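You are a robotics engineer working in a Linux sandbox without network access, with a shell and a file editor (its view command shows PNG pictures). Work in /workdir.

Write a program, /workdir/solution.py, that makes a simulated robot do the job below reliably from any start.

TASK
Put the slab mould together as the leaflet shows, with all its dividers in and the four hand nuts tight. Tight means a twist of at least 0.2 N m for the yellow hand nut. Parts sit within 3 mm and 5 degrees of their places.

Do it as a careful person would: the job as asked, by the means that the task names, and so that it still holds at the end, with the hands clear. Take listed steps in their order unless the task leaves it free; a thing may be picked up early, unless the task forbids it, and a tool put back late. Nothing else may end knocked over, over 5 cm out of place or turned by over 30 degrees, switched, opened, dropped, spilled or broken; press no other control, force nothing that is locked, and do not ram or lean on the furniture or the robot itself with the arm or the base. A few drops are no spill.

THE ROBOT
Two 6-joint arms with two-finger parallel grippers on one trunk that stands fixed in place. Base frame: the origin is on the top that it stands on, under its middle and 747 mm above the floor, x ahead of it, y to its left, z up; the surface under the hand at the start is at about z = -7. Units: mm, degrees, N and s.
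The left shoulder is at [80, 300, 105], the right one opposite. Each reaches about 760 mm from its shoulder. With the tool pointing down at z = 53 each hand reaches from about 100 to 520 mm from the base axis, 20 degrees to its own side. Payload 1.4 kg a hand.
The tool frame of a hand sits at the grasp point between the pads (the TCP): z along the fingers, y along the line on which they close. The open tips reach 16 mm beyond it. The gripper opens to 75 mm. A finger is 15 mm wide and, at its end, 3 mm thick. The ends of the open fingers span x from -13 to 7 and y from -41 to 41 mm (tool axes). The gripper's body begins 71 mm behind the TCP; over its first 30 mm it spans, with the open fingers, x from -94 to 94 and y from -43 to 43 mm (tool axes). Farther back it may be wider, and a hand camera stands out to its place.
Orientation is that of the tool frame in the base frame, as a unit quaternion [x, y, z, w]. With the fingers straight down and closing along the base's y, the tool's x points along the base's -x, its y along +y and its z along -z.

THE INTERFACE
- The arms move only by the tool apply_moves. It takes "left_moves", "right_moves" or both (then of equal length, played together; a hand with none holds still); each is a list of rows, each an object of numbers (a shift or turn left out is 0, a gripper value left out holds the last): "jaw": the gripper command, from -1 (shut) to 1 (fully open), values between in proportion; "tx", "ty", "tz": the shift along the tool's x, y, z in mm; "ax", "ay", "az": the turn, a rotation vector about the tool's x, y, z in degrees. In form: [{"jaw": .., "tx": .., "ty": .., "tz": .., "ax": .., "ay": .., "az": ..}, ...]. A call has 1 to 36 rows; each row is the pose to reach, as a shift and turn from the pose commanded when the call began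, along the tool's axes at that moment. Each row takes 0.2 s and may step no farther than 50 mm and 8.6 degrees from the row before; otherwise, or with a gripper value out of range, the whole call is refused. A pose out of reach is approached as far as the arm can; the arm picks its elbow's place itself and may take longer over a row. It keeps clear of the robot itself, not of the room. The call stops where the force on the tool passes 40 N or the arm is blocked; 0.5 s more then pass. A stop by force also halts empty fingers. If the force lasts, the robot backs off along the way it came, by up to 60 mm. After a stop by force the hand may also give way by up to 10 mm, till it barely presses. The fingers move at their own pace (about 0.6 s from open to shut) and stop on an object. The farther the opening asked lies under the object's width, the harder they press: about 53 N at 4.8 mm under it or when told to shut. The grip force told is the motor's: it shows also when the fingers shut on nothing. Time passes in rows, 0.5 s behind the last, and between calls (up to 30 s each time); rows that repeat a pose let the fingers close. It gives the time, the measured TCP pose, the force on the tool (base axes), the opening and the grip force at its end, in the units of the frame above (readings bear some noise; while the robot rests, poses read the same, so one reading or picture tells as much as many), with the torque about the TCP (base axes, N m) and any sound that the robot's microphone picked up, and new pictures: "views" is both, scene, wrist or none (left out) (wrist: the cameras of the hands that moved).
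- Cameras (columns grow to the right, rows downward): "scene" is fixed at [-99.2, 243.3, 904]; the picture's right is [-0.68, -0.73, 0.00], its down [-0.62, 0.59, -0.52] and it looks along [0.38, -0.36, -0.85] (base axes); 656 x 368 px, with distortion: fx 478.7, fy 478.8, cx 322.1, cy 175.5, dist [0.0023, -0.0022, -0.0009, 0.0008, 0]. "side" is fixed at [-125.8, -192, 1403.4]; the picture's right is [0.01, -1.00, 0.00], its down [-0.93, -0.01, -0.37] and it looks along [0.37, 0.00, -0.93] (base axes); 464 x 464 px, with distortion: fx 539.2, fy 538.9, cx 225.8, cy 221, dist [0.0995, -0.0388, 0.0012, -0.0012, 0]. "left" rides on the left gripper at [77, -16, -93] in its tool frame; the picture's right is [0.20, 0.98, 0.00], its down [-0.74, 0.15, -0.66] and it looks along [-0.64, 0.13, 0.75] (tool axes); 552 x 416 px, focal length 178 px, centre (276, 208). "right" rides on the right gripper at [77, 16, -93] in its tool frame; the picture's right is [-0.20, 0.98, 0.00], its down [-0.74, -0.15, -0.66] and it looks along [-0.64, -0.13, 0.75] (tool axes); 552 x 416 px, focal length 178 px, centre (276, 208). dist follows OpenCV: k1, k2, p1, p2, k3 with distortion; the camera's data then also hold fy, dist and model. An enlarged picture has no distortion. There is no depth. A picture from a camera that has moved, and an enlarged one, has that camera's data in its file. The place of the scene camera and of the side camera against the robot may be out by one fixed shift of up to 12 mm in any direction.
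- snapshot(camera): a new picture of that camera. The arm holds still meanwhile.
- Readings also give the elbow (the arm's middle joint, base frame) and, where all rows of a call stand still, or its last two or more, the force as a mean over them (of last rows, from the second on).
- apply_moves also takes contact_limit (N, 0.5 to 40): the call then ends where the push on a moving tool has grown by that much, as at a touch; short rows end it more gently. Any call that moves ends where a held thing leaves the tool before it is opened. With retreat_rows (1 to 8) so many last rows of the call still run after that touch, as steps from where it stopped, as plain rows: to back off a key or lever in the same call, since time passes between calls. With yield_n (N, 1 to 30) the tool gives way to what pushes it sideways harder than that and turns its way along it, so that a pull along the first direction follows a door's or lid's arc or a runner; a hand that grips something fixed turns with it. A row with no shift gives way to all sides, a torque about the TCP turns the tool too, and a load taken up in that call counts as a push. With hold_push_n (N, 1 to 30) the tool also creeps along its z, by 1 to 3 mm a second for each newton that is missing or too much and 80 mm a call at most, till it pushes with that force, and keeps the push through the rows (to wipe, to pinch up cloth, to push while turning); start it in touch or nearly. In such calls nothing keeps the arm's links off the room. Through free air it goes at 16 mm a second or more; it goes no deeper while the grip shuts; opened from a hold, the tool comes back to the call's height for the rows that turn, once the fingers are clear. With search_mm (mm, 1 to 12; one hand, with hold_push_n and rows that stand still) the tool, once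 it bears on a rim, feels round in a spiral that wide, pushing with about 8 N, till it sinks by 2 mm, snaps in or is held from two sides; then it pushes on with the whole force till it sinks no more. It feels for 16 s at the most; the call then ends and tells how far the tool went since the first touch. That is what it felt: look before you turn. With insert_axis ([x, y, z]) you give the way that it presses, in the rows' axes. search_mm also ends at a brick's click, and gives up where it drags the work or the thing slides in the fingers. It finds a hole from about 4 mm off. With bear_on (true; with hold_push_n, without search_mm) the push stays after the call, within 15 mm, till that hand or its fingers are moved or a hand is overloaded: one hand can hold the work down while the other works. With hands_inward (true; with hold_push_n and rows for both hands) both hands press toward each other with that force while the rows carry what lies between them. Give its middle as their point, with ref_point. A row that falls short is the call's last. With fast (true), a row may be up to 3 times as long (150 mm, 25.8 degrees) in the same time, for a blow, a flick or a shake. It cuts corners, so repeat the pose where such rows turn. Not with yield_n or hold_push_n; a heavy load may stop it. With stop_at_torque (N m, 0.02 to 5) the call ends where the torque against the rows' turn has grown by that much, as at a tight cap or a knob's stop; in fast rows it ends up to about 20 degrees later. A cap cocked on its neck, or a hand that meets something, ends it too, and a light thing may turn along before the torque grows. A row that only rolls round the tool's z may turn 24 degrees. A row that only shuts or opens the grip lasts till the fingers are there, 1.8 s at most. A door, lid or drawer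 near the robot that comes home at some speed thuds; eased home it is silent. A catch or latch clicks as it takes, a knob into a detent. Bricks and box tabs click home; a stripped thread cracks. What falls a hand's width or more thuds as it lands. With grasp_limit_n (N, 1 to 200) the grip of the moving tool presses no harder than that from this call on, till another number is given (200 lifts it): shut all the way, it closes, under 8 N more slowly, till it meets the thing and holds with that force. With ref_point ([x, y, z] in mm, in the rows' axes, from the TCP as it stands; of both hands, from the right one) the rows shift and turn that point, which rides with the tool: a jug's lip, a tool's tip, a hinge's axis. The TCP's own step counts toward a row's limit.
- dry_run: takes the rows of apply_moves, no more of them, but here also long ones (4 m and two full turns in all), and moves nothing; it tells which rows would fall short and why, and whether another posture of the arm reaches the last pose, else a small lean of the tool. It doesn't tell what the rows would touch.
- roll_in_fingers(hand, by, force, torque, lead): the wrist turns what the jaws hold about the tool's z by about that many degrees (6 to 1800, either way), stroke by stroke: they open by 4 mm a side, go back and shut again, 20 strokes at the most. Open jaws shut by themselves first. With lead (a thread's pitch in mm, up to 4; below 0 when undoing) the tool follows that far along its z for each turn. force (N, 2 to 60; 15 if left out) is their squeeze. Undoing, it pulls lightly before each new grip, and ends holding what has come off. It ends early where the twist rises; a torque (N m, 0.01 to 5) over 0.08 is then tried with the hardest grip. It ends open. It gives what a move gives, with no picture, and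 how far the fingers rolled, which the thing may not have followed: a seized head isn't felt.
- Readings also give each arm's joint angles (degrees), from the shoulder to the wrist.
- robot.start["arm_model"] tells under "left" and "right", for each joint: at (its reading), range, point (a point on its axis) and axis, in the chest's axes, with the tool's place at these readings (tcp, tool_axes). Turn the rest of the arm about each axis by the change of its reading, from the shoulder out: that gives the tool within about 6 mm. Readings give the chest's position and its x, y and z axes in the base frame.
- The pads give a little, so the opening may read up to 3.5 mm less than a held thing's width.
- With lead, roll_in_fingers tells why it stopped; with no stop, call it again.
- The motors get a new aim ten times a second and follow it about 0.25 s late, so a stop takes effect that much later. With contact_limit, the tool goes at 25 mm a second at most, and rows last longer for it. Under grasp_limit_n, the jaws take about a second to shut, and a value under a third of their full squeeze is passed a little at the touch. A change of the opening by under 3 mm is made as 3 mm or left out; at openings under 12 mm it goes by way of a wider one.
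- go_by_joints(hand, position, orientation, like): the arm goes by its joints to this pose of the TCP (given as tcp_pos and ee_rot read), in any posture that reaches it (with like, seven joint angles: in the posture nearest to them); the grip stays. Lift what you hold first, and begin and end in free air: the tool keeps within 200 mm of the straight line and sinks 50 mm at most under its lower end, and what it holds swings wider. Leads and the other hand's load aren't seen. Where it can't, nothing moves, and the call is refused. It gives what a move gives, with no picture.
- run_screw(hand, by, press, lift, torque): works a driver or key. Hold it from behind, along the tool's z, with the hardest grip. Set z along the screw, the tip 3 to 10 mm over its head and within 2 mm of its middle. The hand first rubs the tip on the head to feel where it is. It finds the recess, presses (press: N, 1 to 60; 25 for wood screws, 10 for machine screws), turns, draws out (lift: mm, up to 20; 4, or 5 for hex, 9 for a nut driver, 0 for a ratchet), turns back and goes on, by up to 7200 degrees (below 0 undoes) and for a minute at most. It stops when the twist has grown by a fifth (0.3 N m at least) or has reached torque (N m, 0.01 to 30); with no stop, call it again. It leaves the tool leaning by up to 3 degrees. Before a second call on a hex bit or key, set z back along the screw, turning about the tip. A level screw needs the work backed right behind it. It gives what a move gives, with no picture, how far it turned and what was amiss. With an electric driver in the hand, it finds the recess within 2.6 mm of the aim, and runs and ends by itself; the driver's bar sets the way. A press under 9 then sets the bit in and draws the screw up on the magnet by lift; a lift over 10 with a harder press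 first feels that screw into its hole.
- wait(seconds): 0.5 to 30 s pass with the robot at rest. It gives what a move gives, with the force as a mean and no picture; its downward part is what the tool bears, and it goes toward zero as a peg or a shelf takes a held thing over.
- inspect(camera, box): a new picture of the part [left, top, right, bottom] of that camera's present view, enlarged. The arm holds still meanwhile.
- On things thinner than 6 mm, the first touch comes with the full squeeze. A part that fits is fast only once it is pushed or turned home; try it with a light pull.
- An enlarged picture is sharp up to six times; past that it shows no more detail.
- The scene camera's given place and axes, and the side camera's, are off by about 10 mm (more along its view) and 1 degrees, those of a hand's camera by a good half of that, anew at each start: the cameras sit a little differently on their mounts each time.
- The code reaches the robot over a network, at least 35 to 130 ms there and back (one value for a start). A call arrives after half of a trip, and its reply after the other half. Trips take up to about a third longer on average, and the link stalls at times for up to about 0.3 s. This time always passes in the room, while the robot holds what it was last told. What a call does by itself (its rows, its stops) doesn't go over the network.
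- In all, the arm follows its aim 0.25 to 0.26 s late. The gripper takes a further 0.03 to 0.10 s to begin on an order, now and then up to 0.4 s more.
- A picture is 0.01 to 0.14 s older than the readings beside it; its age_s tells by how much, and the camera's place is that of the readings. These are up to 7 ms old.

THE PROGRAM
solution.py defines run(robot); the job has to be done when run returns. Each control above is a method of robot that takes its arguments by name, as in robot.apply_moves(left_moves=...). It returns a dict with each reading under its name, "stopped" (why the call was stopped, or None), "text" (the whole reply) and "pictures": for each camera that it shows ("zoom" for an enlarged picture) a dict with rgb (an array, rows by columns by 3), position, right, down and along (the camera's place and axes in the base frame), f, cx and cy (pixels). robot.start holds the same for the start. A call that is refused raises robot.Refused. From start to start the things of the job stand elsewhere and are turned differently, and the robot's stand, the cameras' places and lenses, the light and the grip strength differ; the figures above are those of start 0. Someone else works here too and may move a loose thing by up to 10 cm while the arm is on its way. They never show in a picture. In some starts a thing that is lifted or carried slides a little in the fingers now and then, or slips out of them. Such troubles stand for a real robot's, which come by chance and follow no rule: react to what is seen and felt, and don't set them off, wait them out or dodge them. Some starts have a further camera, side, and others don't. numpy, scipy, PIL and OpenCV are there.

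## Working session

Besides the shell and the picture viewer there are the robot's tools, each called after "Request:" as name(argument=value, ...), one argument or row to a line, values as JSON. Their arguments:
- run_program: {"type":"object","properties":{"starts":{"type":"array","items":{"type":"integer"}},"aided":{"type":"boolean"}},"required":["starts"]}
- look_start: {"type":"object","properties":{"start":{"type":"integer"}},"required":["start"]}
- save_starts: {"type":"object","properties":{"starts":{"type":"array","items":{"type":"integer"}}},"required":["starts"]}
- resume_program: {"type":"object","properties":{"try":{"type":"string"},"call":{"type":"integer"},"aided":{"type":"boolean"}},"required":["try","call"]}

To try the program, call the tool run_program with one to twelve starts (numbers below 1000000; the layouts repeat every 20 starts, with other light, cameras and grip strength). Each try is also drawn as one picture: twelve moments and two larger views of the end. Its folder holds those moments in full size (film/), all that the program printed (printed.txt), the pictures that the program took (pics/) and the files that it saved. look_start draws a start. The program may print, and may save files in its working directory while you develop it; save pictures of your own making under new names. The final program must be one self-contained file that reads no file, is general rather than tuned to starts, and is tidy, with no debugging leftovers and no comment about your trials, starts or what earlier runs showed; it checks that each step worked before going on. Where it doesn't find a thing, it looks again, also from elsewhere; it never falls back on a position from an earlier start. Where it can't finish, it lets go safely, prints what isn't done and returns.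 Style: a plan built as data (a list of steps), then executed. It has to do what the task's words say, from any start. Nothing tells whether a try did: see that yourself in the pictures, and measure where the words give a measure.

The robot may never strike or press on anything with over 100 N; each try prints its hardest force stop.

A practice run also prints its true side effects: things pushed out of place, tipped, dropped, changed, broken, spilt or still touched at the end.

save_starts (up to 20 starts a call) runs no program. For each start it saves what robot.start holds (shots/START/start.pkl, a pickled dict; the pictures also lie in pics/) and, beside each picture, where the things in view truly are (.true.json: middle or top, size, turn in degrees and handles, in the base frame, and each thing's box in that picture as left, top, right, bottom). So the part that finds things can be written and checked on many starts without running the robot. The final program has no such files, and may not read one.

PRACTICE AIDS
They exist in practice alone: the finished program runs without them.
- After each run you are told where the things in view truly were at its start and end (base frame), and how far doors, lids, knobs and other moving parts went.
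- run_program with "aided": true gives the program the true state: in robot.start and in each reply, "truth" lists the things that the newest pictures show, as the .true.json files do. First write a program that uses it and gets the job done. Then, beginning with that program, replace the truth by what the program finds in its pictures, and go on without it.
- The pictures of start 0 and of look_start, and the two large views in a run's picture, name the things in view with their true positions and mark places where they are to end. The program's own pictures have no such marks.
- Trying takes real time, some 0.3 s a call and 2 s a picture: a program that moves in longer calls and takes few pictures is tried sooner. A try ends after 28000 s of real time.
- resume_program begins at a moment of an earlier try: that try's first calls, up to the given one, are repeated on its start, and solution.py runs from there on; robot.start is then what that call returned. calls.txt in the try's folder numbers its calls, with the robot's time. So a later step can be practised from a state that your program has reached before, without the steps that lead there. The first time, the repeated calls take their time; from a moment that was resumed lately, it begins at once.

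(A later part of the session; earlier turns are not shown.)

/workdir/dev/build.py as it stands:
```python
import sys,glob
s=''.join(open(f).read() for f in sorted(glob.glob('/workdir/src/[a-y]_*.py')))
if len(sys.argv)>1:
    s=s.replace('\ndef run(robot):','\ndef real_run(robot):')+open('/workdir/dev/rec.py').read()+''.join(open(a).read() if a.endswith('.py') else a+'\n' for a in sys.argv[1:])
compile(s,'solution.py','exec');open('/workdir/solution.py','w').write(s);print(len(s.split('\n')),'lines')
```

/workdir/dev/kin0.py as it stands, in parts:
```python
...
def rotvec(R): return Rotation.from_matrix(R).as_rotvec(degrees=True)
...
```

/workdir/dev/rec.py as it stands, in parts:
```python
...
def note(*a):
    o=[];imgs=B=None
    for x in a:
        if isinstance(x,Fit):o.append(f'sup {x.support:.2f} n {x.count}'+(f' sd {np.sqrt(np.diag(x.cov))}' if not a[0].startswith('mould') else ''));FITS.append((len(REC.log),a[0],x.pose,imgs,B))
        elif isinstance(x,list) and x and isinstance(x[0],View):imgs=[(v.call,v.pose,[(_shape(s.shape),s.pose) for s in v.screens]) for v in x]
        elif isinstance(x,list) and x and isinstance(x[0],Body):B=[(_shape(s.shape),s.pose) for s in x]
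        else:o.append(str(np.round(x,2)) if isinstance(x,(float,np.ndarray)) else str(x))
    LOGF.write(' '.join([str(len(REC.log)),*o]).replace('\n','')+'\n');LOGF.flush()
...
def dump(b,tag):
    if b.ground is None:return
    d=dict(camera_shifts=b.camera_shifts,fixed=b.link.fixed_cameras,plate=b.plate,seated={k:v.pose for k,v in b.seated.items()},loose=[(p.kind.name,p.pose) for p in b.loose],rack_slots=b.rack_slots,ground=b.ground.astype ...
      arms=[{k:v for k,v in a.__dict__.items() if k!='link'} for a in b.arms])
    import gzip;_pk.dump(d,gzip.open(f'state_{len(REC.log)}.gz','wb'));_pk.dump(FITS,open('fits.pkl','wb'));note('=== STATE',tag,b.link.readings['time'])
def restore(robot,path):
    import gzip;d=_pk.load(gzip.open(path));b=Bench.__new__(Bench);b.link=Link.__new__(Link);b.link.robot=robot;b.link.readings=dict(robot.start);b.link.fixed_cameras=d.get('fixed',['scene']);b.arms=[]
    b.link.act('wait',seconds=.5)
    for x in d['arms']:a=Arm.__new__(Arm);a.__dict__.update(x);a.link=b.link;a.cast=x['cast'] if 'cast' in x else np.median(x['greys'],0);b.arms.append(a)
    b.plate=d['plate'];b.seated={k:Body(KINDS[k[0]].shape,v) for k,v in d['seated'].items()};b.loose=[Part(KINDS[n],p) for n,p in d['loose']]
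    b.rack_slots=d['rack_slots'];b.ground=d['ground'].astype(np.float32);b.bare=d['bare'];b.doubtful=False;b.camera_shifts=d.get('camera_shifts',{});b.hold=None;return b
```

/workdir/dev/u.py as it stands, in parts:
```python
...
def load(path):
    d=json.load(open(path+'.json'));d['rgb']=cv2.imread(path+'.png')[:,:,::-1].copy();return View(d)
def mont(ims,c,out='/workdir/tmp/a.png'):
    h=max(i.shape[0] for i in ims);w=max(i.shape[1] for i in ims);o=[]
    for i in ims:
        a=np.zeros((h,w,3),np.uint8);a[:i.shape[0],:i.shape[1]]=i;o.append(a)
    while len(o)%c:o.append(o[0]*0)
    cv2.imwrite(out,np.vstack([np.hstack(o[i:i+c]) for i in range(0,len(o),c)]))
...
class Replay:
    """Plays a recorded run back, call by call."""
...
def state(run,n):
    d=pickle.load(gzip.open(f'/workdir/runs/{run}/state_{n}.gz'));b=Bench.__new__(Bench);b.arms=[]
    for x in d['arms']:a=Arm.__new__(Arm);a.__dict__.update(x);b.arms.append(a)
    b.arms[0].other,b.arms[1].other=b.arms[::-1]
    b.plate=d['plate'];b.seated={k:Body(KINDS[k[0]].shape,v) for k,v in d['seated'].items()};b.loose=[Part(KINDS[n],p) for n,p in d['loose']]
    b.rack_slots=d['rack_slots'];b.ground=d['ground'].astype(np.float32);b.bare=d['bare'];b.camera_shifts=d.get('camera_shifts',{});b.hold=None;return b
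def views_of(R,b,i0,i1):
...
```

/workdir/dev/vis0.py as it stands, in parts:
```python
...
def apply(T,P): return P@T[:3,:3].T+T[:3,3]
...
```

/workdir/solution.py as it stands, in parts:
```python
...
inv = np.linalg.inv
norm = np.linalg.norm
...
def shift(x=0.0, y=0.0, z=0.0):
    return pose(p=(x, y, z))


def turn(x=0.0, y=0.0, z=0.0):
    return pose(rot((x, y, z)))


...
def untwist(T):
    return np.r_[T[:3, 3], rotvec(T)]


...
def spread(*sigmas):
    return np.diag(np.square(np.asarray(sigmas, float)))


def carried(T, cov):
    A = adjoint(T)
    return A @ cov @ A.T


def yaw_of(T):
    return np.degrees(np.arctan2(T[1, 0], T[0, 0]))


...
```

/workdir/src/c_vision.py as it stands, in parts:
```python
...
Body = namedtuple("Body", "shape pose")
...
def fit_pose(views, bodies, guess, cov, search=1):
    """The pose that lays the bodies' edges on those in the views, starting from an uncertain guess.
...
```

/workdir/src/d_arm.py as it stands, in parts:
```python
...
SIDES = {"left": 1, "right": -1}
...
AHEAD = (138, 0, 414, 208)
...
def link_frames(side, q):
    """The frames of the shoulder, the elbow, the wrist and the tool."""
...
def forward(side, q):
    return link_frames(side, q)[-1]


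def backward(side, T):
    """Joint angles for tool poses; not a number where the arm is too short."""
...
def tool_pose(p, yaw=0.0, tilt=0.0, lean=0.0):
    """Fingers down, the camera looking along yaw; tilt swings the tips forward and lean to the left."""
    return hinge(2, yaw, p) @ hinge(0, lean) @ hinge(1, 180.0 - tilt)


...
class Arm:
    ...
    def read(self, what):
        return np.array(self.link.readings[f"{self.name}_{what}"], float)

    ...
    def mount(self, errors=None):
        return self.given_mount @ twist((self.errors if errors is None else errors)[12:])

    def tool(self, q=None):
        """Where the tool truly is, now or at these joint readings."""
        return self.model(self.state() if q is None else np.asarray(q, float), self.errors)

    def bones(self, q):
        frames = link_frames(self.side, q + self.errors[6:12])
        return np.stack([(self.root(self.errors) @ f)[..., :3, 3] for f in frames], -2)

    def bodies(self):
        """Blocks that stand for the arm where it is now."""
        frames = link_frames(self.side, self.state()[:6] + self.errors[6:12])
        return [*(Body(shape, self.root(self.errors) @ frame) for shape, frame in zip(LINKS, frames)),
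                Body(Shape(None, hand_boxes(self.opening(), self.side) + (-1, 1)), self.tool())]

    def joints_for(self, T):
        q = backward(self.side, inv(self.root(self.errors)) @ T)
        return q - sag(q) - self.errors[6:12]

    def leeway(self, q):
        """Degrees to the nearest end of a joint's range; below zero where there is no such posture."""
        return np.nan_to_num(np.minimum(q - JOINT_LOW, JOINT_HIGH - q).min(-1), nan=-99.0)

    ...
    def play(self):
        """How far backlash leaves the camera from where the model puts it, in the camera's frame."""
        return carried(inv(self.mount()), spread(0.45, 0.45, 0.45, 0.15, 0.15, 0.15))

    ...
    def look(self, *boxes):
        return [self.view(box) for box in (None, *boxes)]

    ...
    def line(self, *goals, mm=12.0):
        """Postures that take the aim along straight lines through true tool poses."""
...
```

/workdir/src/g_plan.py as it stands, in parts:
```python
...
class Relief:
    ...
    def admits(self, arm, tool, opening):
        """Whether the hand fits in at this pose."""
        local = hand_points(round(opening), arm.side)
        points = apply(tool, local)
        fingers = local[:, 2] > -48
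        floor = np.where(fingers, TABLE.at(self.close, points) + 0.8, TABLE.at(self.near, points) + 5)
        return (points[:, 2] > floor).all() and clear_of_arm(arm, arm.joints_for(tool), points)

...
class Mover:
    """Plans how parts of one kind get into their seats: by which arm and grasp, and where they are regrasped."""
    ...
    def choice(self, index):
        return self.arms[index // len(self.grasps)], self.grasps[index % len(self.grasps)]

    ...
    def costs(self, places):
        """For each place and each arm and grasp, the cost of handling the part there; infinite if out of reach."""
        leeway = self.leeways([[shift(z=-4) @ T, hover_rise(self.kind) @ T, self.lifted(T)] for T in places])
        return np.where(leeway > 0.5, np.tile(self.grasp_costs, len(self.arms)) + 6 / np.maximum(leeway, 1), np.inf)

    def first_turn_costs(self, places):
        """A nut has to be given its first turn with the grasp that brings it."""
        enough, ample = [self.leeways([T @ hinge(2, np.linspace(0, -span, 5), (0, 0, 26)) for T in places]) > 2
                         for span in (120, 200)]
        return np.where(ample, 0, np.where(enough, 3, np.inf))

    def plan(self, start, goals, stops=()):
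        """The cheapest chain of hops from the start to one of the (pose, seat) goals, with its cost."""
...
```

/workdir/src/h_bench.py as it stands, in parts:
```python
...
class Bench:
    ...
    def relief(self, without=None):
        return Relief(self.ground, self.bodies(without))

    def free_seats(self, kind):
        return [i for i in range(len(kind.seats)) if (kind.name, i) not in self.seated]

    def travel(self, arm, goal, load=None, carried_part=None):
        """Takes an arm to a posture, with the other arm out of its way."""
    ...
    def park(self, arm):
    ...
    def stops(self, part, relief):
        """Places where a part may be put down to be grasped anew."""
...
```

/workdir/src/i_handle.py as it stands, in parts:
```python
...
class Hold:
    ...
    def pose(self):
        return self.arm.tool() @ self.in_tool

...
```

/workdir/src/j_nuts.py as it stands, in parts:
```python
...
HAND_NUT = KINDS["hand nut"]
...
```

View /workdir/tmp/a.png

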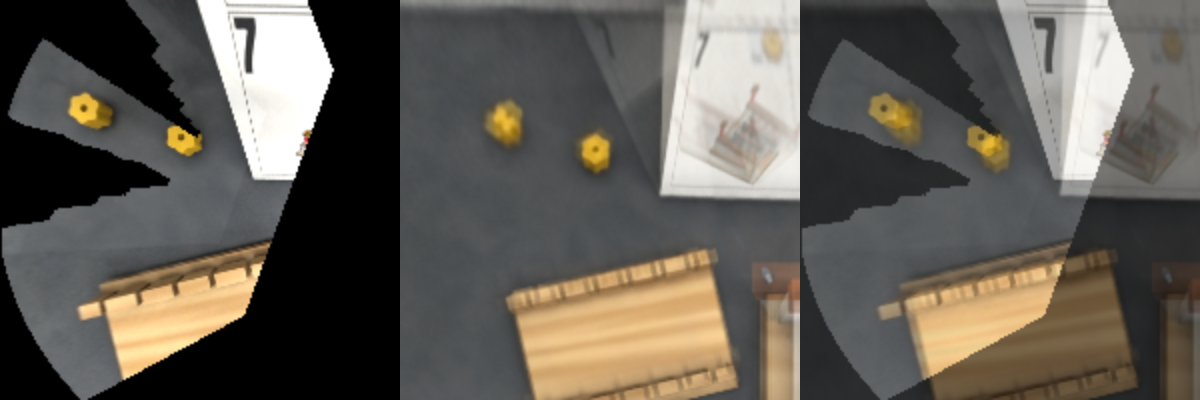

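```bash
cd /workdir && cat > tmp/q.py <<'E'
exec(open('/workdir/dev/u.py').read())
for s in range(20):
    T={}
    for f in glob.glob(f'shots/{s}/pics/*.true.json')+glob.glob(f'shots/{s+20}/pics/*.true.json'):
        for t in json.load(open(f))['things']:T[t['name'],round(t['centre'][0]/5),round(t['centre'][1]/5)]=t
    o=[]
    for t in T.values():
        x,y,_=t['centre'];r=min(np.hypot(x-60,y-300),np.hypot(x-60,y+300))
        if r>470 or r<150:o.append(f"{t['name'].split()[-1]}({x:.0f},{y:.0f}) r{r:.0f}")
    print(s,len(T),*o)
E
python3 tmp/q.py; for s in 41 43 47 49 50 51 53 59; do python3 - <<E
exec(open('/workdir/dev/u.py').read())
f=sorted(int(x.split('_')[-1][:-3]) for x in glob.glob('runs/018_start$s/state_*'))[0]
b=state('018_start$s',f)
for a in b.arms:print($s,a.errors[:12].round(1))
E
done
```

```text
0 16 nut(656,122) r622 nut(534,135) r502
1 16 nut(581,492) r555 nut(554,403) r505
2 16 nut(643,308) r583 nut(571,209) r519
3 16 nut(611,316) r551
4 32 wall(468,-534) r470 nut(508,154) r471
5 16 divider(434,612) r487 nut(527,687) r607 nut(593,667) r647
6 16 wall(487,-41) r499 nut(649,290) r589 nut(513,535) r510 nut(509,149) r474
7 16 nut(187,340) r133
8 16 nut(130,181) r138 nut(206,300) r146
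9 16 nut(504,513) r492 nut(541,384) r488
10 16 nut(553,490) r528
11 16 nut(546,569) r555
12 16 nut(533,177) r489
13 16 nut(545,302) r485
14 16 nut(164,345) r113
15 16 wall(482,-53) r489 nut(153,225) r119
16 32 nut(560,331) r501 nut(529,518) r517 nut(611,181) r564 nut(581,369) r526
17 16 bar(417,-662) r508 nut(538,221) r484 nut(149,204) r131
18 16 divider(390,669) r495 nut(432,770) r599 nut(519,496) r499
19 16 wall(483,-31) r501 nut(561,357) r504
41 [31.9  0.5 -2.8 -0.1 -0.7  0.3 -0.1  0.1  0.1  5.5 -0.7  0.8]
41 [11.  -4.3  1.2 -0.4 -0.6 -0.1 -0.1 -0.1  0.   0.4 -1.3  2.2]
43 [-10.6  10.1   3.2   0.2  -0.9  -0.1   0.1   0.3  -0.2   1.1   0.4   0.8]
43 [-21.   11.8   4.7  -0.3  -0.7  -0.   -0.1  -0.2   0.   -1.4  -0.8  -3.7]
47 [11.3  7.2 -1.1  0.5 -0.6  0.1  0.  -0.3  0.4  2.2 -0.  -1.1]
47 [-0.   4.6  0.2 -0.3 -0.9 -0.2 -0.2 -0.1  0.3 -0.8 -1.6  4.3]
49 [  8.3 -13.4  -3.6   0.2  -0.7  -0.3   0.3  -0.1  -0.    2.4   1.7  -2.8]
49 [-6.2 -6.1  0.2 -0.1 -0.9 -0.1 -0.1  0.   0.4 -1.2 -0.1 -4.3]
50 [-29.7  -0.4  -1.6   0.2  -0.9  -0.1   0.    0.3  -0.5  -0.3  -0.2  -0.9]
50 [-19.6  -0.3  -1.4  -0.2  -1.3   0.   -0.1   0.4   0.5   1.6   0.2   0.9]
51 [-15.2 -35.2   5.2   0.2  -0.9  -0.2   0.3   0.4  -0.3  -2.3  -0.   -0.8]
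51 [-13.9 -32.1   4.6  -0.2  -0.7  -0.3  -0.3  -0.3   0.4  -1.2  -0.3  -2.6]
53 [ 2.5 -5.6 -0.2  0.3 -0.7 -0.2  0.1 -0.3  0.2  0.3  1.6 -1. ]
53 [ 9.  -2.9  0.4  0.1 -0.6  0.2  0.2 -0.2  0.5  1.5  1.   1.3]
59 [-3.7  0.3  4.7 -0.  -0.8 -0.1  0.   0.   0.1 -1.5  1.2  1. ]
59 [21.1  5.2  1.6 -0.4 -0.7  0.2  0.1 -0.3  0.3  3.7  1.1 -3.2]
```

```bash
cd /workdir && cat > dev/m5.py <<'E'
def dev_main(robot):
    b=restore(robot,STATE);rng=np.random.default_rng(1);n=30000;out=[]
    marks=np.concatenate([apply(p.pose,p.shape.samples[::12,0]) for p in b.bodies() if p.shape.material]);marks=np.c_[marks,np.ones(len(marks))]
    rel=b.relief()
    for arm in b.arms:
        if arm.name not in ARMS:continue
        T=tool_pose(rng.uniform((150,-700,115),(650,700,140),(n,3)),rng.uniform(-180,180,n),rng.uniform(-8,35,n))
        q=arm.joints_for(T);q=q[arm.leeway(q)>1]
        x,y,z,_=np.moveaxis(inv(arm.tool(q)@arm.mount())@marks.T,1,0)
        seen=((np.abs(x)<1.2*z)&(y>-1.1*z)&(y<0.2*z)&(z<330)).mean(1)
        arm.jaw=14.
        for lo in (20,23,26,30,34,38,42,47,53,60,70,80,95,110,125,140):
            m=np.where((q[:,2]>lo)&(q[:,2]<lo*1.12))[0];m=m[np.argsort(-seen[m])][:max(8,len(m)//5)];rng.shuffle(m);got=0
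            for i in m:
                if not rel.admits(arm,shift(x=25,z=-15)@arm.tool(q[i]),60):continue
                try:b.travel(arm,q[i])
                except Trouble as t:note('T',t);continue
                v=arm.look(AHEAD);out.append((arm.name,v[0].call));got+=1
                if got==2:break
        b.park(arm)
    _pk.dump(out,open('out.pkl','wb'))
E
python3 dev/build.py dev/m5.py "STATE='/workdir/runs/018_start41/state_140.gz'" "ARMS=['left']"
```

```text
2101 lines
```

Request:
resume_program(
  try="018_start41",
  call=140,
)

```text
start 41: the program ran to its end; ended at 265 s after 89 calls; force stops 0; side effects: none; picture: runs/019_start41/film.png
truly, at the start (base frame, mm): long mould wall middle [305.0, -269.0, 29.0], turned 0.0 degrees; short mould wall middle [467.0, 105.0, 21.0], turned 90.0 degrees; long mould wall middle [305.0, -227.0, 29.0], turned 0.0 degrees; short mould wall middle [306.0, -143.0, 29.0], turned 0.0 degrees; long divider middle [352.0, 454.0, 25.0], turned 13.0 degrees; long divider middle [360.0, 423.0, 25.0], turned 13.0 degrees; short divider middle [367.0, 392.0, 25.0], turned 13.0 degrees; short divider middle [374.0, 360.0, 25.0], turned 13.0 degrees; short divider middle [381.0, 329.0, 25.0], turned 13.0 degrees; short divider middle [388.0, 298.0, 25.0], turned 13.0 degrees; clamp bar middle [295.0, -342.0, 3.0], turned -4.0 degrees; clamp bar middle [379.0, -419.0, 3.0], turned -174.0 degrees; yellow hand nut middle [581.0, 492.0, 4.0], turned 19.0 degrees; yellow hand nut middle [554.0, 403.0, 4.0], turned -152.0 degrees; yellow hand nut middle [393.0, 604.0, 4.0], turned 134.0 degrees; yellow hand nut middle [354.0, 556.0, 4.0], turned -3.0 degrees
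truly, at the end (base frame, mm): long mould wall middle [305.0, -269.0, 29.0], turned 0.0 degrees; short mould wall middle [467.0, 105.0, 21.0], turned 90.0 degrees; long mould wall middle [305.0, -227.0, 29.0], turned 0.0 degrees; short mould wall middle [306.0, -143.0, 29.0], turned 0.0 degrees; long divider middle [352.0, 454.0, 25.0], turned 13.0 degrees; long divider middle [360.0, 423.0, 25.0], turned 13.0 degrees; short divider middle [367.0, 392.0, 25.0], turned 13.0 degrees; short divider middle [374.0, 360.0, 25.0], turned 13.0 degrees; short divider middle [381.0, 329.0, 25.0], turned 13.0 degrees; short divider middle [388.0, 298.0, 25.0], turned 13.0 degrees; clamp bar middle [295.0, -342.0, 3.0], turned -4.0 degrees; clamp bar middle [379.0, -419.0, 3.0], turned -174.0 degrees; yellow hand nut middle [581.0, 492.0, 4.0], turned 19.0 degrees; yellow hand nut middle [554.0, 403.0, 4.0], turned -152.0 degrees; yellow hand nut middle [393.0, 604.0, 4.0], turned 134.0 degrees; yellow hand nut middle [354.0, 556.0, 4.0], turned -3.0 degrees
real s 68 cpu 3 calls 89
```

```bash
cd /workdir && cat > dev/k5.py <<'E'
exec(open('/workdir/dev/u.py').read())
run,src,n=sys.argv[1:4]
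R=Replay(run);b=state(src,int(n));V=views_of(R,b,0,len(R.log))
B=[Body(p.shape,p.pose) for p in b.bodies() if p.shape.material];out=[]
for v,w in zip(V[::2],V[1::2]):
    a=b.arms[R.log[v.call][1]['camera']=='right'];C=v.pose
    o=(a.bones(v.state[:6])[2]-a.bones(v.state[:6])[0]);o/=norm(o)
    fs=[fit_pose([v,w],B,shift(*(o*k)),carried(C,spread(2.5,2.5,2.5,.6,.6,.6))) for k in (-20,-13,-6,0,6,13,20,26)]
    f=max(fs,key=lambda f:f.count);f=fit_pose([v,w],B,f.pose,carried(C,spread(9,9,9,3,3,3)),search=0)
    cam=inv(f.pose)@C;T=a.tool(v.state);Tt=inv(f.pose)@T
    print(a.name[0],v.state[:6].round(0),f'{f.support:.2f}',f.count,(Tt[:3,3]-T[:3,3]).round(1),rotvec(inv(f.pose)).round(1))
    if f.support>.55:out.append((a.name,v.state,cam,carried(inv(cam),f.cov)))
pickle.dump(out,open(f'tmp/k5_{src}.pkl','wb'))
E
python3 dev/k5.py 019_start41 018_start41 140
```

```text
l [70. 57. 19. 81. 88. -8.] 0.82 1384 [-2.2  2.1 -1.2] [ 0.5 -0.3  0.1]
l [76. 57. 19. 70. 94.  7.] 0.82 1783 [ 0.   0.5 -1.6] [ 0.4 -0.3  0.3]
l [78. 53. 24. 83. 97. 26.] 0.79 1454 [ 0.3  0.3 -0.3] [0.6 0.  0. ]
l [ 48.  52.  28.  79.  59. -64.] 0.81 1758 [-16.9  -1.7  -2.1] [ 0.5  0.3 -0.3]
l [68. 50. 29. 82. 89. -5.] 0.55 918 [ 0.1  2.2 -1.8] [ 0.3 -0.1 -0.1]
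l [ 57.  49.  34.  62.  76. -26.] 0.82 1743 [-6.1  0.4 -1.2] [ 0.3 -0.1  0.1]
l [ 64.  51.  29.  73.  78. -28.] 0.83 1722 [-1.1  2.2 -0.8] [ 0.5 -0.2  0.3]
l [ 78.  48.  37.  55. 104.  21.] 0.86 2097 [ 0.4  0.4 -0.9] [ 0.2 -0.3  0.2]
l [ 62.  47.  38.  76. 104.  43.] 0.85 2042 [-1.3  0.1 -0.4] [ 0.2 -0.2  0. ]
l [ 59.  46.  41.  68.  86. -12.] 0.82 1430 [-2.4  0.8  0.4] [ 0.5 -0.3  0.1]
l [ 51.  46.  40.  63.  78. -25.] 0.79 1482 [-5.3  0.7 -0.3] [ 0.3 -0.1  0.1]
l [ -9.  40.  47.  80. 103.  58.] 0.76 1789 [-10.6  -2.4  -0.4] [-0.4  0.2 -0.4]
l [-16.  40.  47.  81.  97.  53.] 0.75 1738 [-9.4 -1.8 -1. ] [-0.4  0.2 -0.2]
l [ 56.  40.  49.  78. 100.  52.] 0.80 2086 [-0.8  0.2  0.1] [0.2 0.  0. ]
l [-35.  36.  54.  80.  85. -54.] 0.81 1562 [-3.1  0.1 -3.5] [-0.6  0.3  0.1]
l [-48.  32.  59.  81.  78. -82.] 0.77 2006 [-1.4 -1.  -3.4] [-0.4  0.4  0.1]
l [19. 36. 57. 80. 92. 63.] 0.74 1651 [-4.3  0.7  0. ] [ 0.3 -0.2  0.1]
l [-2. 33. 62. 80. 98. 99.] 0.71 1206 [-3.5  0.4 -1.9] [0.  0.5 0.3]
l [-11.  32.  62.  81.  92. -49.] 0.73 2002 [-4.4  0.4 -0.3] [-0.2  0.1  0.2]
l [-14.  25.  72.  78.  91.  64.] 0.81 2006 [-2.3  1.  -0.8] [-0.3  0.3  0.2]
l [  5.  20.  79.  81. 118.  98.] 0.81 2063 [-2.2  2.4  0.5] [-0.3 -0.2  0.1]
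l [ -5.  11.  88.  73. 113.  84.] 0.75 2282 [-2.3  0.8  0.2] [-0.4 -0.2 -0. ]
l [-26.  18.  81.  75.  94.  68.] 0.78 2069 [-1.6  1.5 -0.3] [-0.5 -0.1  0.1]
l [ -4.  -0. 105.  60.  80. -49.] 0.73 2869 [-1.8  2.1 -0.2] [-0.1 -0.1  0.7]
l [ 12.   3. 101.  78. 112. 108.] 0.79 1723 [-1.3  1.   1.2] [-0.3 -0.1  0.2]
l [ 22. -23. 122.  46. 100.  15.] 0.79 2840 [-1.3  2.   0.9] [-0.3  0.2  0.4]
l [  5. -16. 121.  43.  96.  10.] 0.72 2297 [-1.8  0.9  0.3] [-0.2 -0.   0.2]
l [  3. -43. 128.  74.  78. -38.] 0.78 3150 [-0.7  0.6  0.7] [-0.1  0.2  0.2]
l [-40. -30. 127.  70.  69. -70.] 0.76 2811 [-1.7  0.4 -0.4] [-0.1  0.5  0.2]
```

```bash
cd /workdir && ls runs/018_start51/state_1??.gz runs/018_start59/state_1??.gz; python3 dev/build.py dev/m5.py "STATE='/workdir/runs/018_start51/state_140.gz'" "ARMS=['left','right']"
```

```text
runs/018_start51/state_146.gz
runs/018_start59/state_140.gz
2101 lines
```

```bash
cd /workdir && python3 dev/build.py dev/m5.py "STATE='/workdir/runs/018_start51/state_146.gz'" "ARMS=['left','right']"
```

```text
2101 lines
```

Request:
resume_program(
  try="018_start51",
  call=146,
)

```text
start 51: the program ran to its end; ended at 381 s after 177 calls; force stops 0; side effects: none; picture: runs/020_start51/film.png
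truly, at the start (base frame, mm): long mould wall middle [317.0, -258.0, 26.0], turned -4.0 degrees; short mould wall middle [323.0, -175.0, 26.0], turned -4.0 degrees; long mould wall middle [320.0, -217.0, 26.0], turned -4.0 degrees; short mould wall middle [326.0, -133.0, 26.0], turned -4.0 degrees; long divider middle [353.0, 446.0, 22.0], turned 3.0 degrees; long divider middle [355.0, 414.0, 22.0], turned 3.0 degrees; short divider middle [357.0, 382.0, 22.0], turned 3.0 degrees; short divider middle [359.0, 350.0, 22.0], turned 3.0 degrees; short divider middle [360.0, 318.0, 22.0], turned 3.0 degrees; short divider middle [362.0, 286.0, 22.0], turned 3.0 degrees; clamp bar middle [346.0, -322.0, 0.0], turned 1.0 degrees; clamp bar middle [212.0, -434.0, 0.0], turned 174.0 degrees; yellow hand nut middle [408.0, 512.0, 1.0], turned -121.0 degrees; yellow hand nut middle [224.0, 308.0, 1.0], turned 23.0 degrees; yellow hand nut middle [546.0, 569.0, 1.0], turned 131.0 degrees; yellow hand nut middle [267.0, 527.0, 1.0], turned 170.0 degrees
truly, at the end (base frame, mm): long mould wall middle [317.0, -258.0, 26.0], turned -4.0 degrees; short mould wall middle [323.0, -175.0, 26.0], turned -4.0 degrees; long mould wall middle [320.0, -217.0, 26.0], turned -4.0 degrees; short mould wall middle [326.0, -133.0, 26.0], turned -4.0 degrees; long divider middle [353.0, 446.0, 22.0], turned 3.0 degrees; long divider middle [355.0, 414.0, 22.0], turned 3.0 degrees; short divider middle [357.0, 382.0, 22.0], turned 3.0 degrees; short divider middle [359.0, 350.0, 22.0], turned 3.0 degrees; short divider middle [360.0, 318.0, 22.0], turned 3.0 degrees; short divider middle [362.0, 286.0, 22.0], turned 3.0 degrees; clamp bar middle [346.0, -322.0, 0.0], turned 1.0 degrees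; clamp bar middle [212.0, -434.0, 0.0], turned 174.0 degrees; yellow hand nut middle [408.0, 512.0, 1.0], turned -121.0 degrees; yellow hand nut middle [224.0, 308.0, 1.0], turned 23.0 degrees; yellow hand nut middle [546.0, 569.0, 1.0], turned 131.0 degrees; yellow hand nut middle [267.0, 527.0, 1.0], turned 170.0 degrees
real s 151 cpu 5 calls 177
```

```bash
cd /workdir && python3 dev/k5.py 020_start51 018_start51 146
```

```text
l [-58.  54.  21.  84.  70. -42.] 0.93 223 [ 0.8 -0.9  3.5] [1.  0.6 0.2]
l [-39.  57.  20.  84. 107.  37.] 0.00 0 [13.5 10.7 10.1] [0. 0. 0.]
l [-18.  54.  26.  84.  85. -13.] 0.97 232 [ 2.8  6.6 -3.9] [-0.5  0.6  0.9]
l [-46.  58.  19.  86.  93.   8.] 1.00 104 [ 4.8  2.5 -2.6] [-0.3  1.4  0.7]
l [-25.  54.  29.  80.  65. -49.] 1.00 196 [ 1.3  4.5 -3.5] [-0.2  0.8  0.5]
l [-43.  56.  25.  67.  85.  -7.] 1.00 48 [ 1.8 -0.9 -2.9] [0.6 0.5 0.8]
l [46. 50. 31. 79. 98. 21.] 0.89 995 [ 0.7  1.1 -0.7] [-0.1 -0.2  0.1]
l [57. 50. 30. 84. 93. 11.] 0.82 1853 [ 1.4  1.3 -0.8] [ 0.  -0.   0.3]
l [ 60.  48.  36.  77.  73. -35.] 0.86 1910 [ 0.8  1.6 -0.1] [ 0.1 -0.1  0.5]
l [ 69.  51.  35.  68. 107.  31.] 0.82 1914 [ 0.   0.4 -0. ] [ 0.1 -0.   0.1]
l [ 56.  45.  42.  76.  76. -33.] 0.84 1793 [-1.4  0.4 -0.6] [-0.  -0.3  0.3]
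l [58. 48. 39. 68. 92.  5.] 0.85 1744 [0.8 1.6 0. ] [ 0.1 -0.1  0.3]
l [ 45.  45.  44.  76.  75. -37.] 0.85 1553 [-0.4 -0.7 -0.6] [ 0.3  0.1 -0.1]
l [ 43.  43.  46.  70.  72. -34.] 0.86 1897 [-0.7 -0.5 -0.8] [ 0.1 -0.  -0.2]
l [56. 41. 47. 72. 92. 10.] 0.85 1766 [ 1.5  1.1 -0.5] [0.  0.  0.2]
l [ 62.  38.  52.  81. 110.  64.] 0.78 2625 [ 1.1  1.2 -0.6] [-0.1 -0.2  0.2]
l [ 72.  38.  54.  85.  84. -54.] 0.85 1114 [ 0.9  1.4 -1.2] [-0.2 -0.1  0.4]
l [ 58.  39.  56.  64.  64. -44.] 0.86 1772 [-1.4  0.4 -0.1] [ 0.2 -0.2  0.3]
l [ 78.  34.  62.  84. 118.  86.] 0.74 3187 [ 1.8  0.7 -0.3] [ 0.  -0.   0.2]
l [64. 32. 65. 67. 93. 11.] 0.83 1666 [-0.4 -0.1 -0.5] [ 0.1 -0.2  0.2]
l [40. 27. 69. 83. 91. 30.] 0.84 1939 [-0.  -0.1 -0.4] [ 0.2 -0.3  0.1]
l [-24.  26.  77.  78.  84. 101.] 0.75 1550 [-0.1  2.   0. ] [-0.3  0.1  0.1]
l [-19.  15.  87.  83.  90.  -3.] 0.69 1571 [-0.6  3.  -0.3] [-0.6 -0.1  0.3]
l [ -9.  21.  83.  80.  92. -57.] 0.68 2503 [-0.9  2.1 -0.6] [-0.1  0.2  0.3]
l [ -5.   2. 102.  79.  89.  95.] 0.61 1460 [-0.9  1.5  0.7] [ 0.1 -0.4  0.3]
l [-22.   8.  98.  78.  91. -42.] 0.69 1713 [-0.7  0.6 -1. ] [-0.4 -0.1 -0.1]
l [  1. -12. 118.  80.  92. -31.] 0.73 2208 [0.  1.4 0.1] [-0.1  0.1  0.3]
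l [ 32. -19. 119.  78.  90.   9.] 0.76 2802 [0.  0.3 0.7] [-0.   0.2  0.4]
l [ 24. -30. 127.  64.  90.   2.] 0.73 3011 [-0.1 -0.2  0.9] [0.  0.2 0.2]
l [-51. -26. 125.  56.  69. -36.] 0.75 2167 [ 0.7  1.2 -1.4] [-0.6  0.   0.1]
r [-12.  52.  28.  83. 101.  32.] 0.08 1 [-16.6   3.8 -10.5] [-0.  0. -0.]
r [-13.  55.  25.  74. 109.  35.] 0.00 0 [16.8 -4.  10.1] [0. 0. 0.]
r [ -9.  55.  28.  77. 106.  36.] 0.00 0 [17.2 -2.8  9.7] [0. 0. 0.]
r [ 44.  53.  29.  77. 110.  43.] 0.97 226 [-0.2 -1.9  0. ] [ 0.1 -0.3 -0.1]
r [35. 51. 32. 83. 97. 26.] 0.93 449 [-1.3 -0.6 -1. ] [ 0.  -0.6 -0.1]
r [ 37.  49.  32.  83.  68. -49.] 0.70 1203 [ 0.5 -2.3 -0.4] [ 0.1 -0.1 -0.2]
r [ 52.  50.  34.  74.  72. -32.] 0.67 1254 [ 0.  -1.1 -0.4] [ 0.2 -0.1  0. ]
r [52. 49. 36. 76. 86. -9.] 0.64 1107 [-0.9 -0.2 -0.5] [ 0.3 -0.1  0.2]
r [ 80.  43.  44.  78. 118.  62.] 0.65 2743 [ 0.6 -1.5  0.6] [0.2 0.1 0. ]
r [ 66.  44.  42.  77.  72. -42.] 0.59 1259 [-0.8 -0.9 -0.3] [ 0.2 -0.2  0.2]
r [ 65.  44.  43.  68.  72. -29.] 0.57 1369 [-1.4 -0.4 -0.5] [ 0.5 -0.3  0.2]
r [ 73.  43.  43.  69.  81. -16.] 0.57 1175 [ 0.9 -1.1 -0.7] [ 0.1 -0.1  0.1]
r [69. 43. 48. 63. 92.  9.] 0.67 1138 [-1.4  0.2 -0.7] [-0.1 -0.1  0.2]
r [ 53.  40.  50.  82. 112.  67.] 0.85 1235 [-0.7 -0.3 -0.3] [ 0.2 -0.   0.1]
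r [ 62.  35.  58.  78. 105.  59.] 0.78 2112 [ 0.8 -1.1 -0.2] [ 0.1 -0.1 -0.1]
r [ 15.  37.  57.  84.  83. -64.] 0.81 1630 [-0.5 -0.4 -0.3] [ 0.1 -0.   0. ]
r [ 50.  30.  65.  77. 108.  66.] 0.87 1440 [ 0.7 -1.4 -0.4] [ 0.1 -0.  -0. ]
r [ 68.  30.  66.  69. 110.  53.] 0.72 2381 [ 0.3 -0.9 -0. ] [ 0.1 -0.   0. ]
r [ 25.  27.  75.  80.  88. -89.] 0.79 1204 [-1.1  0.2 -0.5] [0.3 0.1 0.1]
r [25. 27. 74. 84. 90.  8.] 0.79 1920 [ 0.3 -0.1 -0.7] [-0.  -0.1 -0. ]
r [50. 18. 83. 70. 96. 33.] 0.77 2232 [ 0.4 -0.5 -0.7] [ 0.1 -0.1 -0.1]
r [-12.  20.  84.  77.  83. -78.] 0.86 1600 [-0.2 -0.8 -1.1] [0.2 0.1 0. ]
r [ 56.   0. 101.  69. 102.  54.] 0.80 2506 [ 0.3 -0.  -0. ] [0.1 0.1 0. ]
r [ 66.   3. 100.  66. 106.  57.] 0.74 2549 [ 0.7 -0.5  0.2] [ 0.1  0.1 -0.2]
r [ 25. -18. 120.  77.  86. -64.] 0.88 1290 [-0.2  0.1 -0.4] [0.1 0.1 0.2]
r [  2. -13. 117.  81.  83.  71.] 0.73 1607 [-0.4 -0.   0.4] [-0.1  0.1  0.2]
r [ 56. -28. 126.  76. 123.  81.] 0.75 2220 [ 0.4 -0.1  0.2] [-0.   0.  -0.2]
r [ 17. -27. 128.  51.  73. -24.] 0.67 2981 [-0.5  0.1  0. ] [ 0.1  0.1 -0. ]
```

```bash
cd /workdir && cat > dev/k6.py <<'E'
exec(open('/workdir/dev/u.py').read())
from scipy.optimize import least_squares
sets=[]
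for src,n in(('018_start41',140),('018_start51',146)):
    b=state(src,n);D=pickle.load(open(f'tmp/k5_{src}.pkl','rb'));a=b.arms[0]
    S=a.sightings+[(s,c,np.linalg.cholesky(inv(cov*4+a.play()*4)).T) for nm,s,c,cov in D if nm=='left']
    sets.append((a,*map(np.array,zip(*S))))
HOME=np.array([0,26.2,72.3,83,90,0.])
def model(a,st,e,p,kind):
    q=st[:,:6]+e[6:12];T=a.model(st,e);c=(forward(1,HOME)-forward(1,HOME+e[6:12]))[:3,3]*p[2]
    F=forward(1,st[:,:6]);s=np.ones(len(q))
    for it in range(1 if kind[0]=='r' else 40):
        G=F.copy()
        if kind[0]=='t':G[:,:3,3]+=s[:,None]*c
        dq=np.nan_to_num((backward(1,shift(*c*1e-3)@G)-backward(1,G))*1e3,nan=1e3)
        m=np.abs(dq).max(1) if kind[1]=='m' else norm(dq,axis=1)
        new=1/(1+(m/p[0])**p[1]) if kind[2]=='f' else np.minimum(1,(p[0]/m)**p[1])
        s=new if kind[0]=='r' else s+.25*(new-s)
    T[:,:3,3]-=(1-s)[:,None]*c;return T,s,m
def res(x,kind,show=0):
    o=[]
    for i,(a,st,C,W) in enumerate(sets):
        e=x[3+18*i:21+18*i];T,s,m=model(a,st,e,x[:3],kind);D=inv(C)@T@a.mount(e)
        g=np.c_[D[:,:3,3],Rotation.from_matrix(D[:,:3,:3]).as_rotvec(degrees=True)];o+=[np.einsum('nij,nj->ni',W,g).ravel(),e/a.PRIOR]
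        if show and i==0:
            for j in range(len(st)):
                if m[j]>5:print(st[j,:3].round(0),round(m[j],1),round(s[j],2),(C[j,:3,:3]@g[j,:3]).round(1))
            print(e)
    return np.concatenate(o)
for kind,p in(('rmf',(14,4,1)),('rnf',(18,4,1)),('rmc',(8,1,1)),('tmf',(20,2,1)),('tmc',(10,1,1))):
    r=least_squares(res,np.r_[p,sets[0][0].errors,sets[1][0].errors],args=(kind,),loss='soft_l1',max_nfev=25);print(kind,r.cost,r.x[:3])
    if kind=='rmf':res(r.x,kind,1)
E
python3 dev/k6.py
```

```text
rmf 143.8356652974913 [17.17  3.58  1.12]
[ -8. -11. 103.] 5.3 0.99 [0.1 1.  0.6]
[ 50. -20. 107.] 6.8 0.96 [-1.2 -0.2  0.9]
[13. 10. 87.] 5.6 0.98 [-0.6  0.4 -0.3]
[ 66. -20. 113.] 8.0 0.94 [-0.8 -0.3 -0.2]
[ 34. -19. 111.] 5.5 0.98 [-0.8  0.9 -0.2]
[-12.  -5. 101.] 5.4 0.98 [-0.   0.3  0. ]
[ 42. -10.  99.] 5.2 0.99 [-0.4 -0.7  0.1]
[70. 57. 19.] 9.7 0.89 [-0.7 -2.   0.4]
[48. 52. 28.] 19.8 0.37 [-0.4 -0.6  3.8]
[57. 49. 34.] 9.2 0.9 [ 3.6 -0.7  0.6]
[64. 51. 29.] 7.7 0.95 [ 0.  -2.1 -0.3]
[59. 46. 41.] 5.7 0.98 [ 2.1 -0.4 -1.2]
[51. 46. 40.] 9.0 0.91 [ 3.1 -0.9 -0.2]
[-9. 40. 47.] 14.7 0.64 [1.8 1.5 0.5]
[-16.  40.  47.] 15.0 0.62 [-0.4  0.7  1.1]
[-35.  36.  54.] 10.9 0.84 [-1.7 -0.3  1.7]
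[-48.  32.  59.] 7.8 0.94 [-0.7  1.7  0.4]
[19. 36. 57.] 10.0 0.87 [ 1.3 -0.2  0.7]
[-2. 33. 62.] 10.3 0.86 [-1.3 -0.1  2.2]
[-11.  32.  62.] 10.3 0.86 [ 0.8  0.1 -0.3]
[-14.  25.  72.] 8.3 0.93 [-0.2 -0.6  0. ]
[ 5. 20. 79.] 6.8 0.97 [ 1.4 -1.6 -1.4]
[-5. 11. 88.] 5.9 0.98 [ 2.1  0.1 -1.2]
[-26.  18.  81.] 6.6 0.97 [ 0.8 -1.  -1. ]
[ -4.  -0. 105.] 5.6 0.98 [ 2.3 -0.6  0. ]
[  5. -16. 121.] 5.7 0.98 [ 1.8 -0.2 -0.1]
[  3. -43. 128.] 5.5 0.98 [ 0.4  0.2 -0.4]
[-40. -30. 127.] 5.3 0.99 [ 1.   0.6 -1. ]
[31.53  0.9  -2.44 -0.27 -0.93  0.61  0.24  0.52 -0.11  5.69 -0.59  1.29 -1.12  0.25 -3.33  0.48  0.5   0.38]
rnf 144.84798649181664 [18.36  4.01  1.  ]
rmc 146.5849235817162 [36.85  0.12  5.39]/workdir/dev/k6.py:17: RuntimeWarning: invalid value encountered in power
  new=1/(1+(m/p[0])**p[1]) if kind[2]=='f' else np.minimum(1,(p[0]/m)**p[1])
numpy/linalg/_linalg.py:2431: RuntimeWarning: invalid value encountered in det
  r = _umath_linalg.det(a, signature=signature)
Traceback (most recent call last):
  File "/workdir/dev/k6.py", line 31, in <module>
    r=least_squares(res,np.r_[p,sets[0][0].errors,sets[1][0].errors],args=(kind,),loss='soft_l1',max_nfev=25);print(kind,r.cost,r.x[:3])
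  File "/workdir/dev/k6.py", line 24, in res
    g=np.c_[D[:,:3,3],Rotation.from_matrix(D[:,:3,:3]).as_rotvec(degrees=True)];o+=[np.einsum('nij,nj->ni',W,g).ravel(),e/a.PRIOR]
                      ~~~~~~~~~~~~~~~~~~~~^^^^^^^^^^^^
  File "scipy/spatial/transform/_rotation.pyx", line 1159, in scipy.spatial.transform._rotation.Rotation.from_matrix
numpy.linalg.LinAlgError: SVD did not converge
```

```bash
cd /workdir && tail -qn1 runs/018_start{47,59,43}/printed.txt; cat > tmp/q.py <<'E'
exec(open('/workdir/dev/u.py').read())
for run,n,h in(('018_start53',1076,'left'),('018_start59',1451,'right'),('018_start59',1521,'right')):
    R=Replay(run);r=R.log[n-1][2];print(run,n)
    for s in SIDES:
        q=np.delete(r[s+'_joint angles'],2);F=link_frames(SIDES[s],q);print(' ',s,q,[f[:3,3].round(0) for f in F],'cam',apply(F[-1],(85,0,-95)).round(0),'body',apply(F[-1],(-94,0,-85)).round(0))
print(R.start['text'][:100]);
E
python3 tmp/q.py; python3 dev/m.py 2>&1 | tail -2; cat dev/m.py
```

```text
real s 4088 cpu 92 calls 1848
real s 4833 cpu 270 calls 2318
real s 2067 cpu 103 calls 1572
018_start53 1076
  left [ 82.6  42.3  44.5  70.4 124.7  57.5] [array([ 63., 280., 105.]), array([ 86., 104., 300.]), array([ 117., -135.,  374.]), array([ 189., -194.,  151.])] cam [  70. -153.  168.] body [ 206. -194.  277.]
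  right [-59.8 -19.8 107.9  85.   90.4 -99.8] [array([  70., -317.,  105.]), array([  25., -240.,  353.]), array([ 147., -450.,  422.]), array([ 127., -504.,  184.])] cam [  57. -548.  281.] body [ 195. -434.  266.]
018_start59 1451
  left [ -60.2  -19.5  107.    85.4   90.1 -100.3] [array([ 70., 317., 105.]), array([ 26., 241., 354.]), array([147., 451., 425.]), array([127., 505., 187.])] cam [ 57. 550. 284.] body [194. 436. 269.]
  right [ 82.9  39.1  50.7  65.1 119.6  57.9] [array([  63., -280.,  105.]), array([  83., -115.,  310.]), array([113., 128., 371.]), array([173., 201., 146.])] cam [ 56. 154. 170.] body [199. 194. 270.]
018_start59 1521
  left [ -60.5  -19.8  107.3   85.5   89.9 -100.7] [array([ 70., 317., 105.]), array([ 26., 240., 353.]), array([145., 450., 424.]), array([126., 504., 187.])] cam [ 55. 549. 283.] body [193. 435. 269.]
  right [ 83.4  40.7  73.6  40.7 120.   58.6] [array([  62., -280.,  105.]), array([  82., -109.,  305.]), array([111., 137., 259.]), array([170., 210.,  35.])] cam [ 54. 164.  58.] body [196. 203. 159.]
time: 0.0
left_tcp_pos: [395.6, 296.8, 104.4]
left_ee_rot: [0.0, 1.0, -0.002, -0.015]
left_wrist_for
        ~~~~~~~~^^^
IndexError: list index out of range
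import sys,cv2,numpy as np
# montage: out cols files...
out=sys.argv[1];c=int(sys.argv[2]);fs=sys.argv[3:]
ims=[cv2.imread(f) for f in fs]
h=max(i.shape[0] for i in ims);w=max(i.shape[1] for i in ims)
o=[]
for f,i in zip(fs,ims):
    a=np.zeros((h,w,3),np.uint8);a[:i.shape[0],:i.shape[1]]=i;cv2.putText(a,f.split('/')[-1][:-4],(3,14),0,.5,(0,255,0),1);o.append(a)
while len(o)%c:o.append(o[0]*0)
cv2.imwrite(out,np.vstack([np.hstack(o[i:i+c]) for i in range(0,len(o),c)]))
```

```bash
cd /workdir && python3 - <<'E'
exec(open('/workdir/dev/u.py').read())
mont([cv2.imread(f'shots/{s}/pics/000_scene.png')[:,60:560] for s in (0,2,3,6,16,5)],3)
E
```

```text
(no output)
```

View /workdir/tmp/a.png

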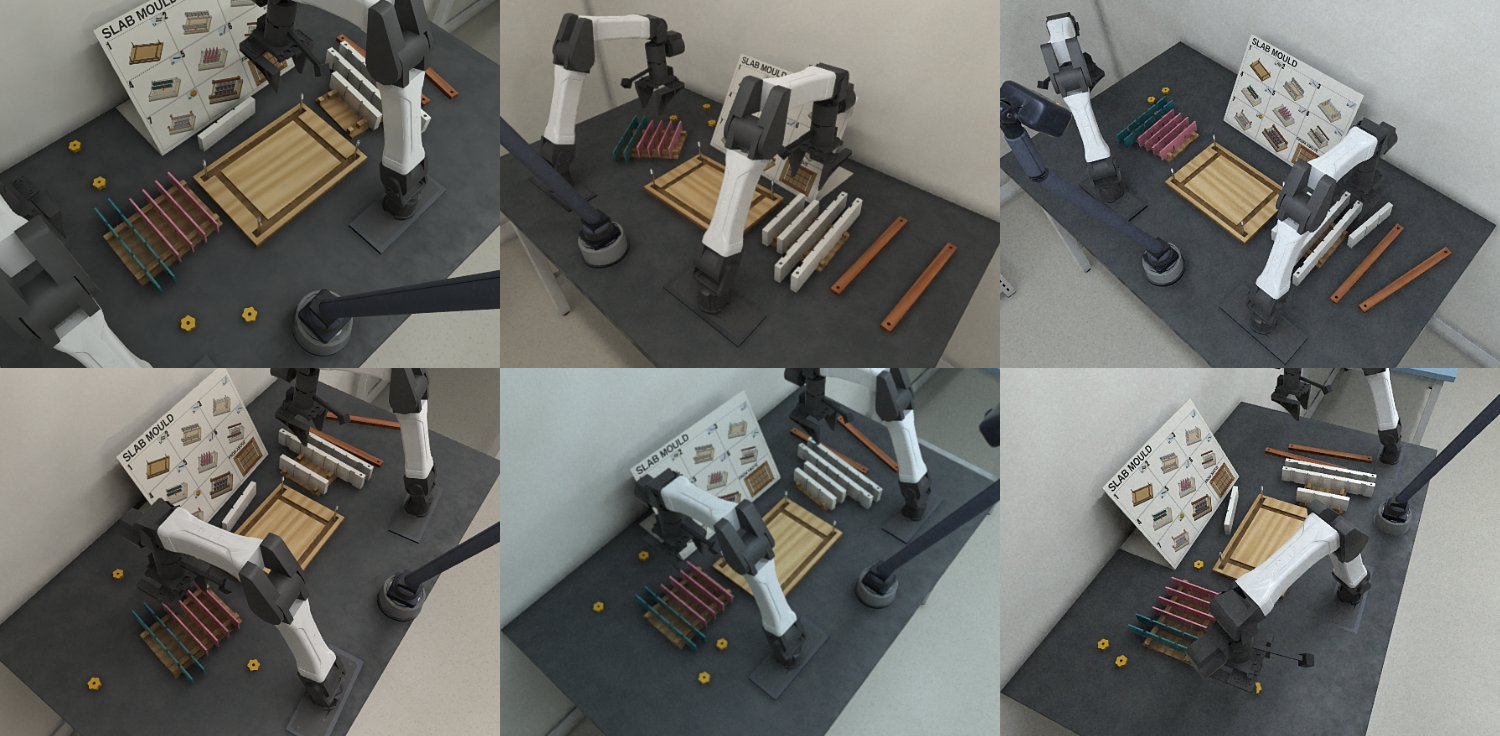

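```bash
cd /workdir && cat > tmp/q.py <<'E'
exec(open('/workdir/dev/u.py').read())
b=state('018_start43',1312);print(b.loose[0].pose[:3,3],yaw_of(b.loose[0].pose),b.free_seats(HAND_NUT))
p=b.loose[0];m=Mover(b.arms,HAND_NUT,b.relief(p));c=m.costs([p.pose])[0]
for i in np.where(c<99)[0]:
    a,g=m.choice(i);print(a.name,untwist(g@turn(y=180))[3:],c[i].round(1),m.relief.admits(a,p.pose@g,41))
G=[b.plate@HAND_NUT.seats[3]@turn(z=y) for y in range(0,360,15)];print(G[0][:3,3]);c=m.costs(G);f=m.first_turn_costs(G)
for j in range(len(c[0])):
    if j%54<9:print(m.choice(j)[0].name,untwist(m.choice(j)[1]@turn(y=180))[4].round(),(c[:,j]<99).sum(),((c+f)[:,j]<99).sum())
t=time.time();S=b.stops(p,m.relief);print(len(S),m.plan(p.pose,[(g,3) for g in G],S),time.time()-t)
ims=[]
for s,n in((41,140),(43,1312),(47,962),(49,1168),(50,1079),(51,146),(53,1067),(59,140)):
    b=state(f'018_start{s}',n);im=np.dstack([b.bare*120,b.bare*120,np.clip(b.relief().close*3,0,255)]).astype(np.uint8)[::-2,::-2].copy();cv2.line(im,(0,40),(460,40),(0,255,0));ims.append(im)
mont(ims,3)
E
python3 tmp/q.py
```

```text
[598.23 324.98   0.  ] 1.2593539925852026 [3]
left [  0. -22.   0.] 2.2 False
left [  0. -30.   0.] 3.6 False
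left [  0. -37.   0.] 5.7 False
left [  0. -43.   0.] 7.9 False
left [ 19.35 -33.51  57.82] 5.9 False
left [ 22.47 -38.93  57.05] 8.0 False
left [-20.91  12.07 118.57] 4.0 False
left [  20.91   12.07 -118.57] 4.8 False
left [-19.35 -33.51 -57.82] 5.9 False
left [-22.47 -38.93 -57.05] 8.0 False
[366.28 -83.42  72.  ]
left -0.0 0 0
left -7.0 0 0
left 10.0 0 0
left -15.0 0 0
left -22.0 6 0
left -30.0 8 0
left 20.0 1 0
left -37.0 10 1
left -43.0 10 2
right -0.0 16 0
right -7.0 16 8
right 10.0 6 0
right -15.0 14 5
right -22.0 13 5
right -30.0 13 4
right 20.0 6 0
right -37.0 12 3
right -43.0 11 3
1370 (inf, None) 0.6400396823883057
```

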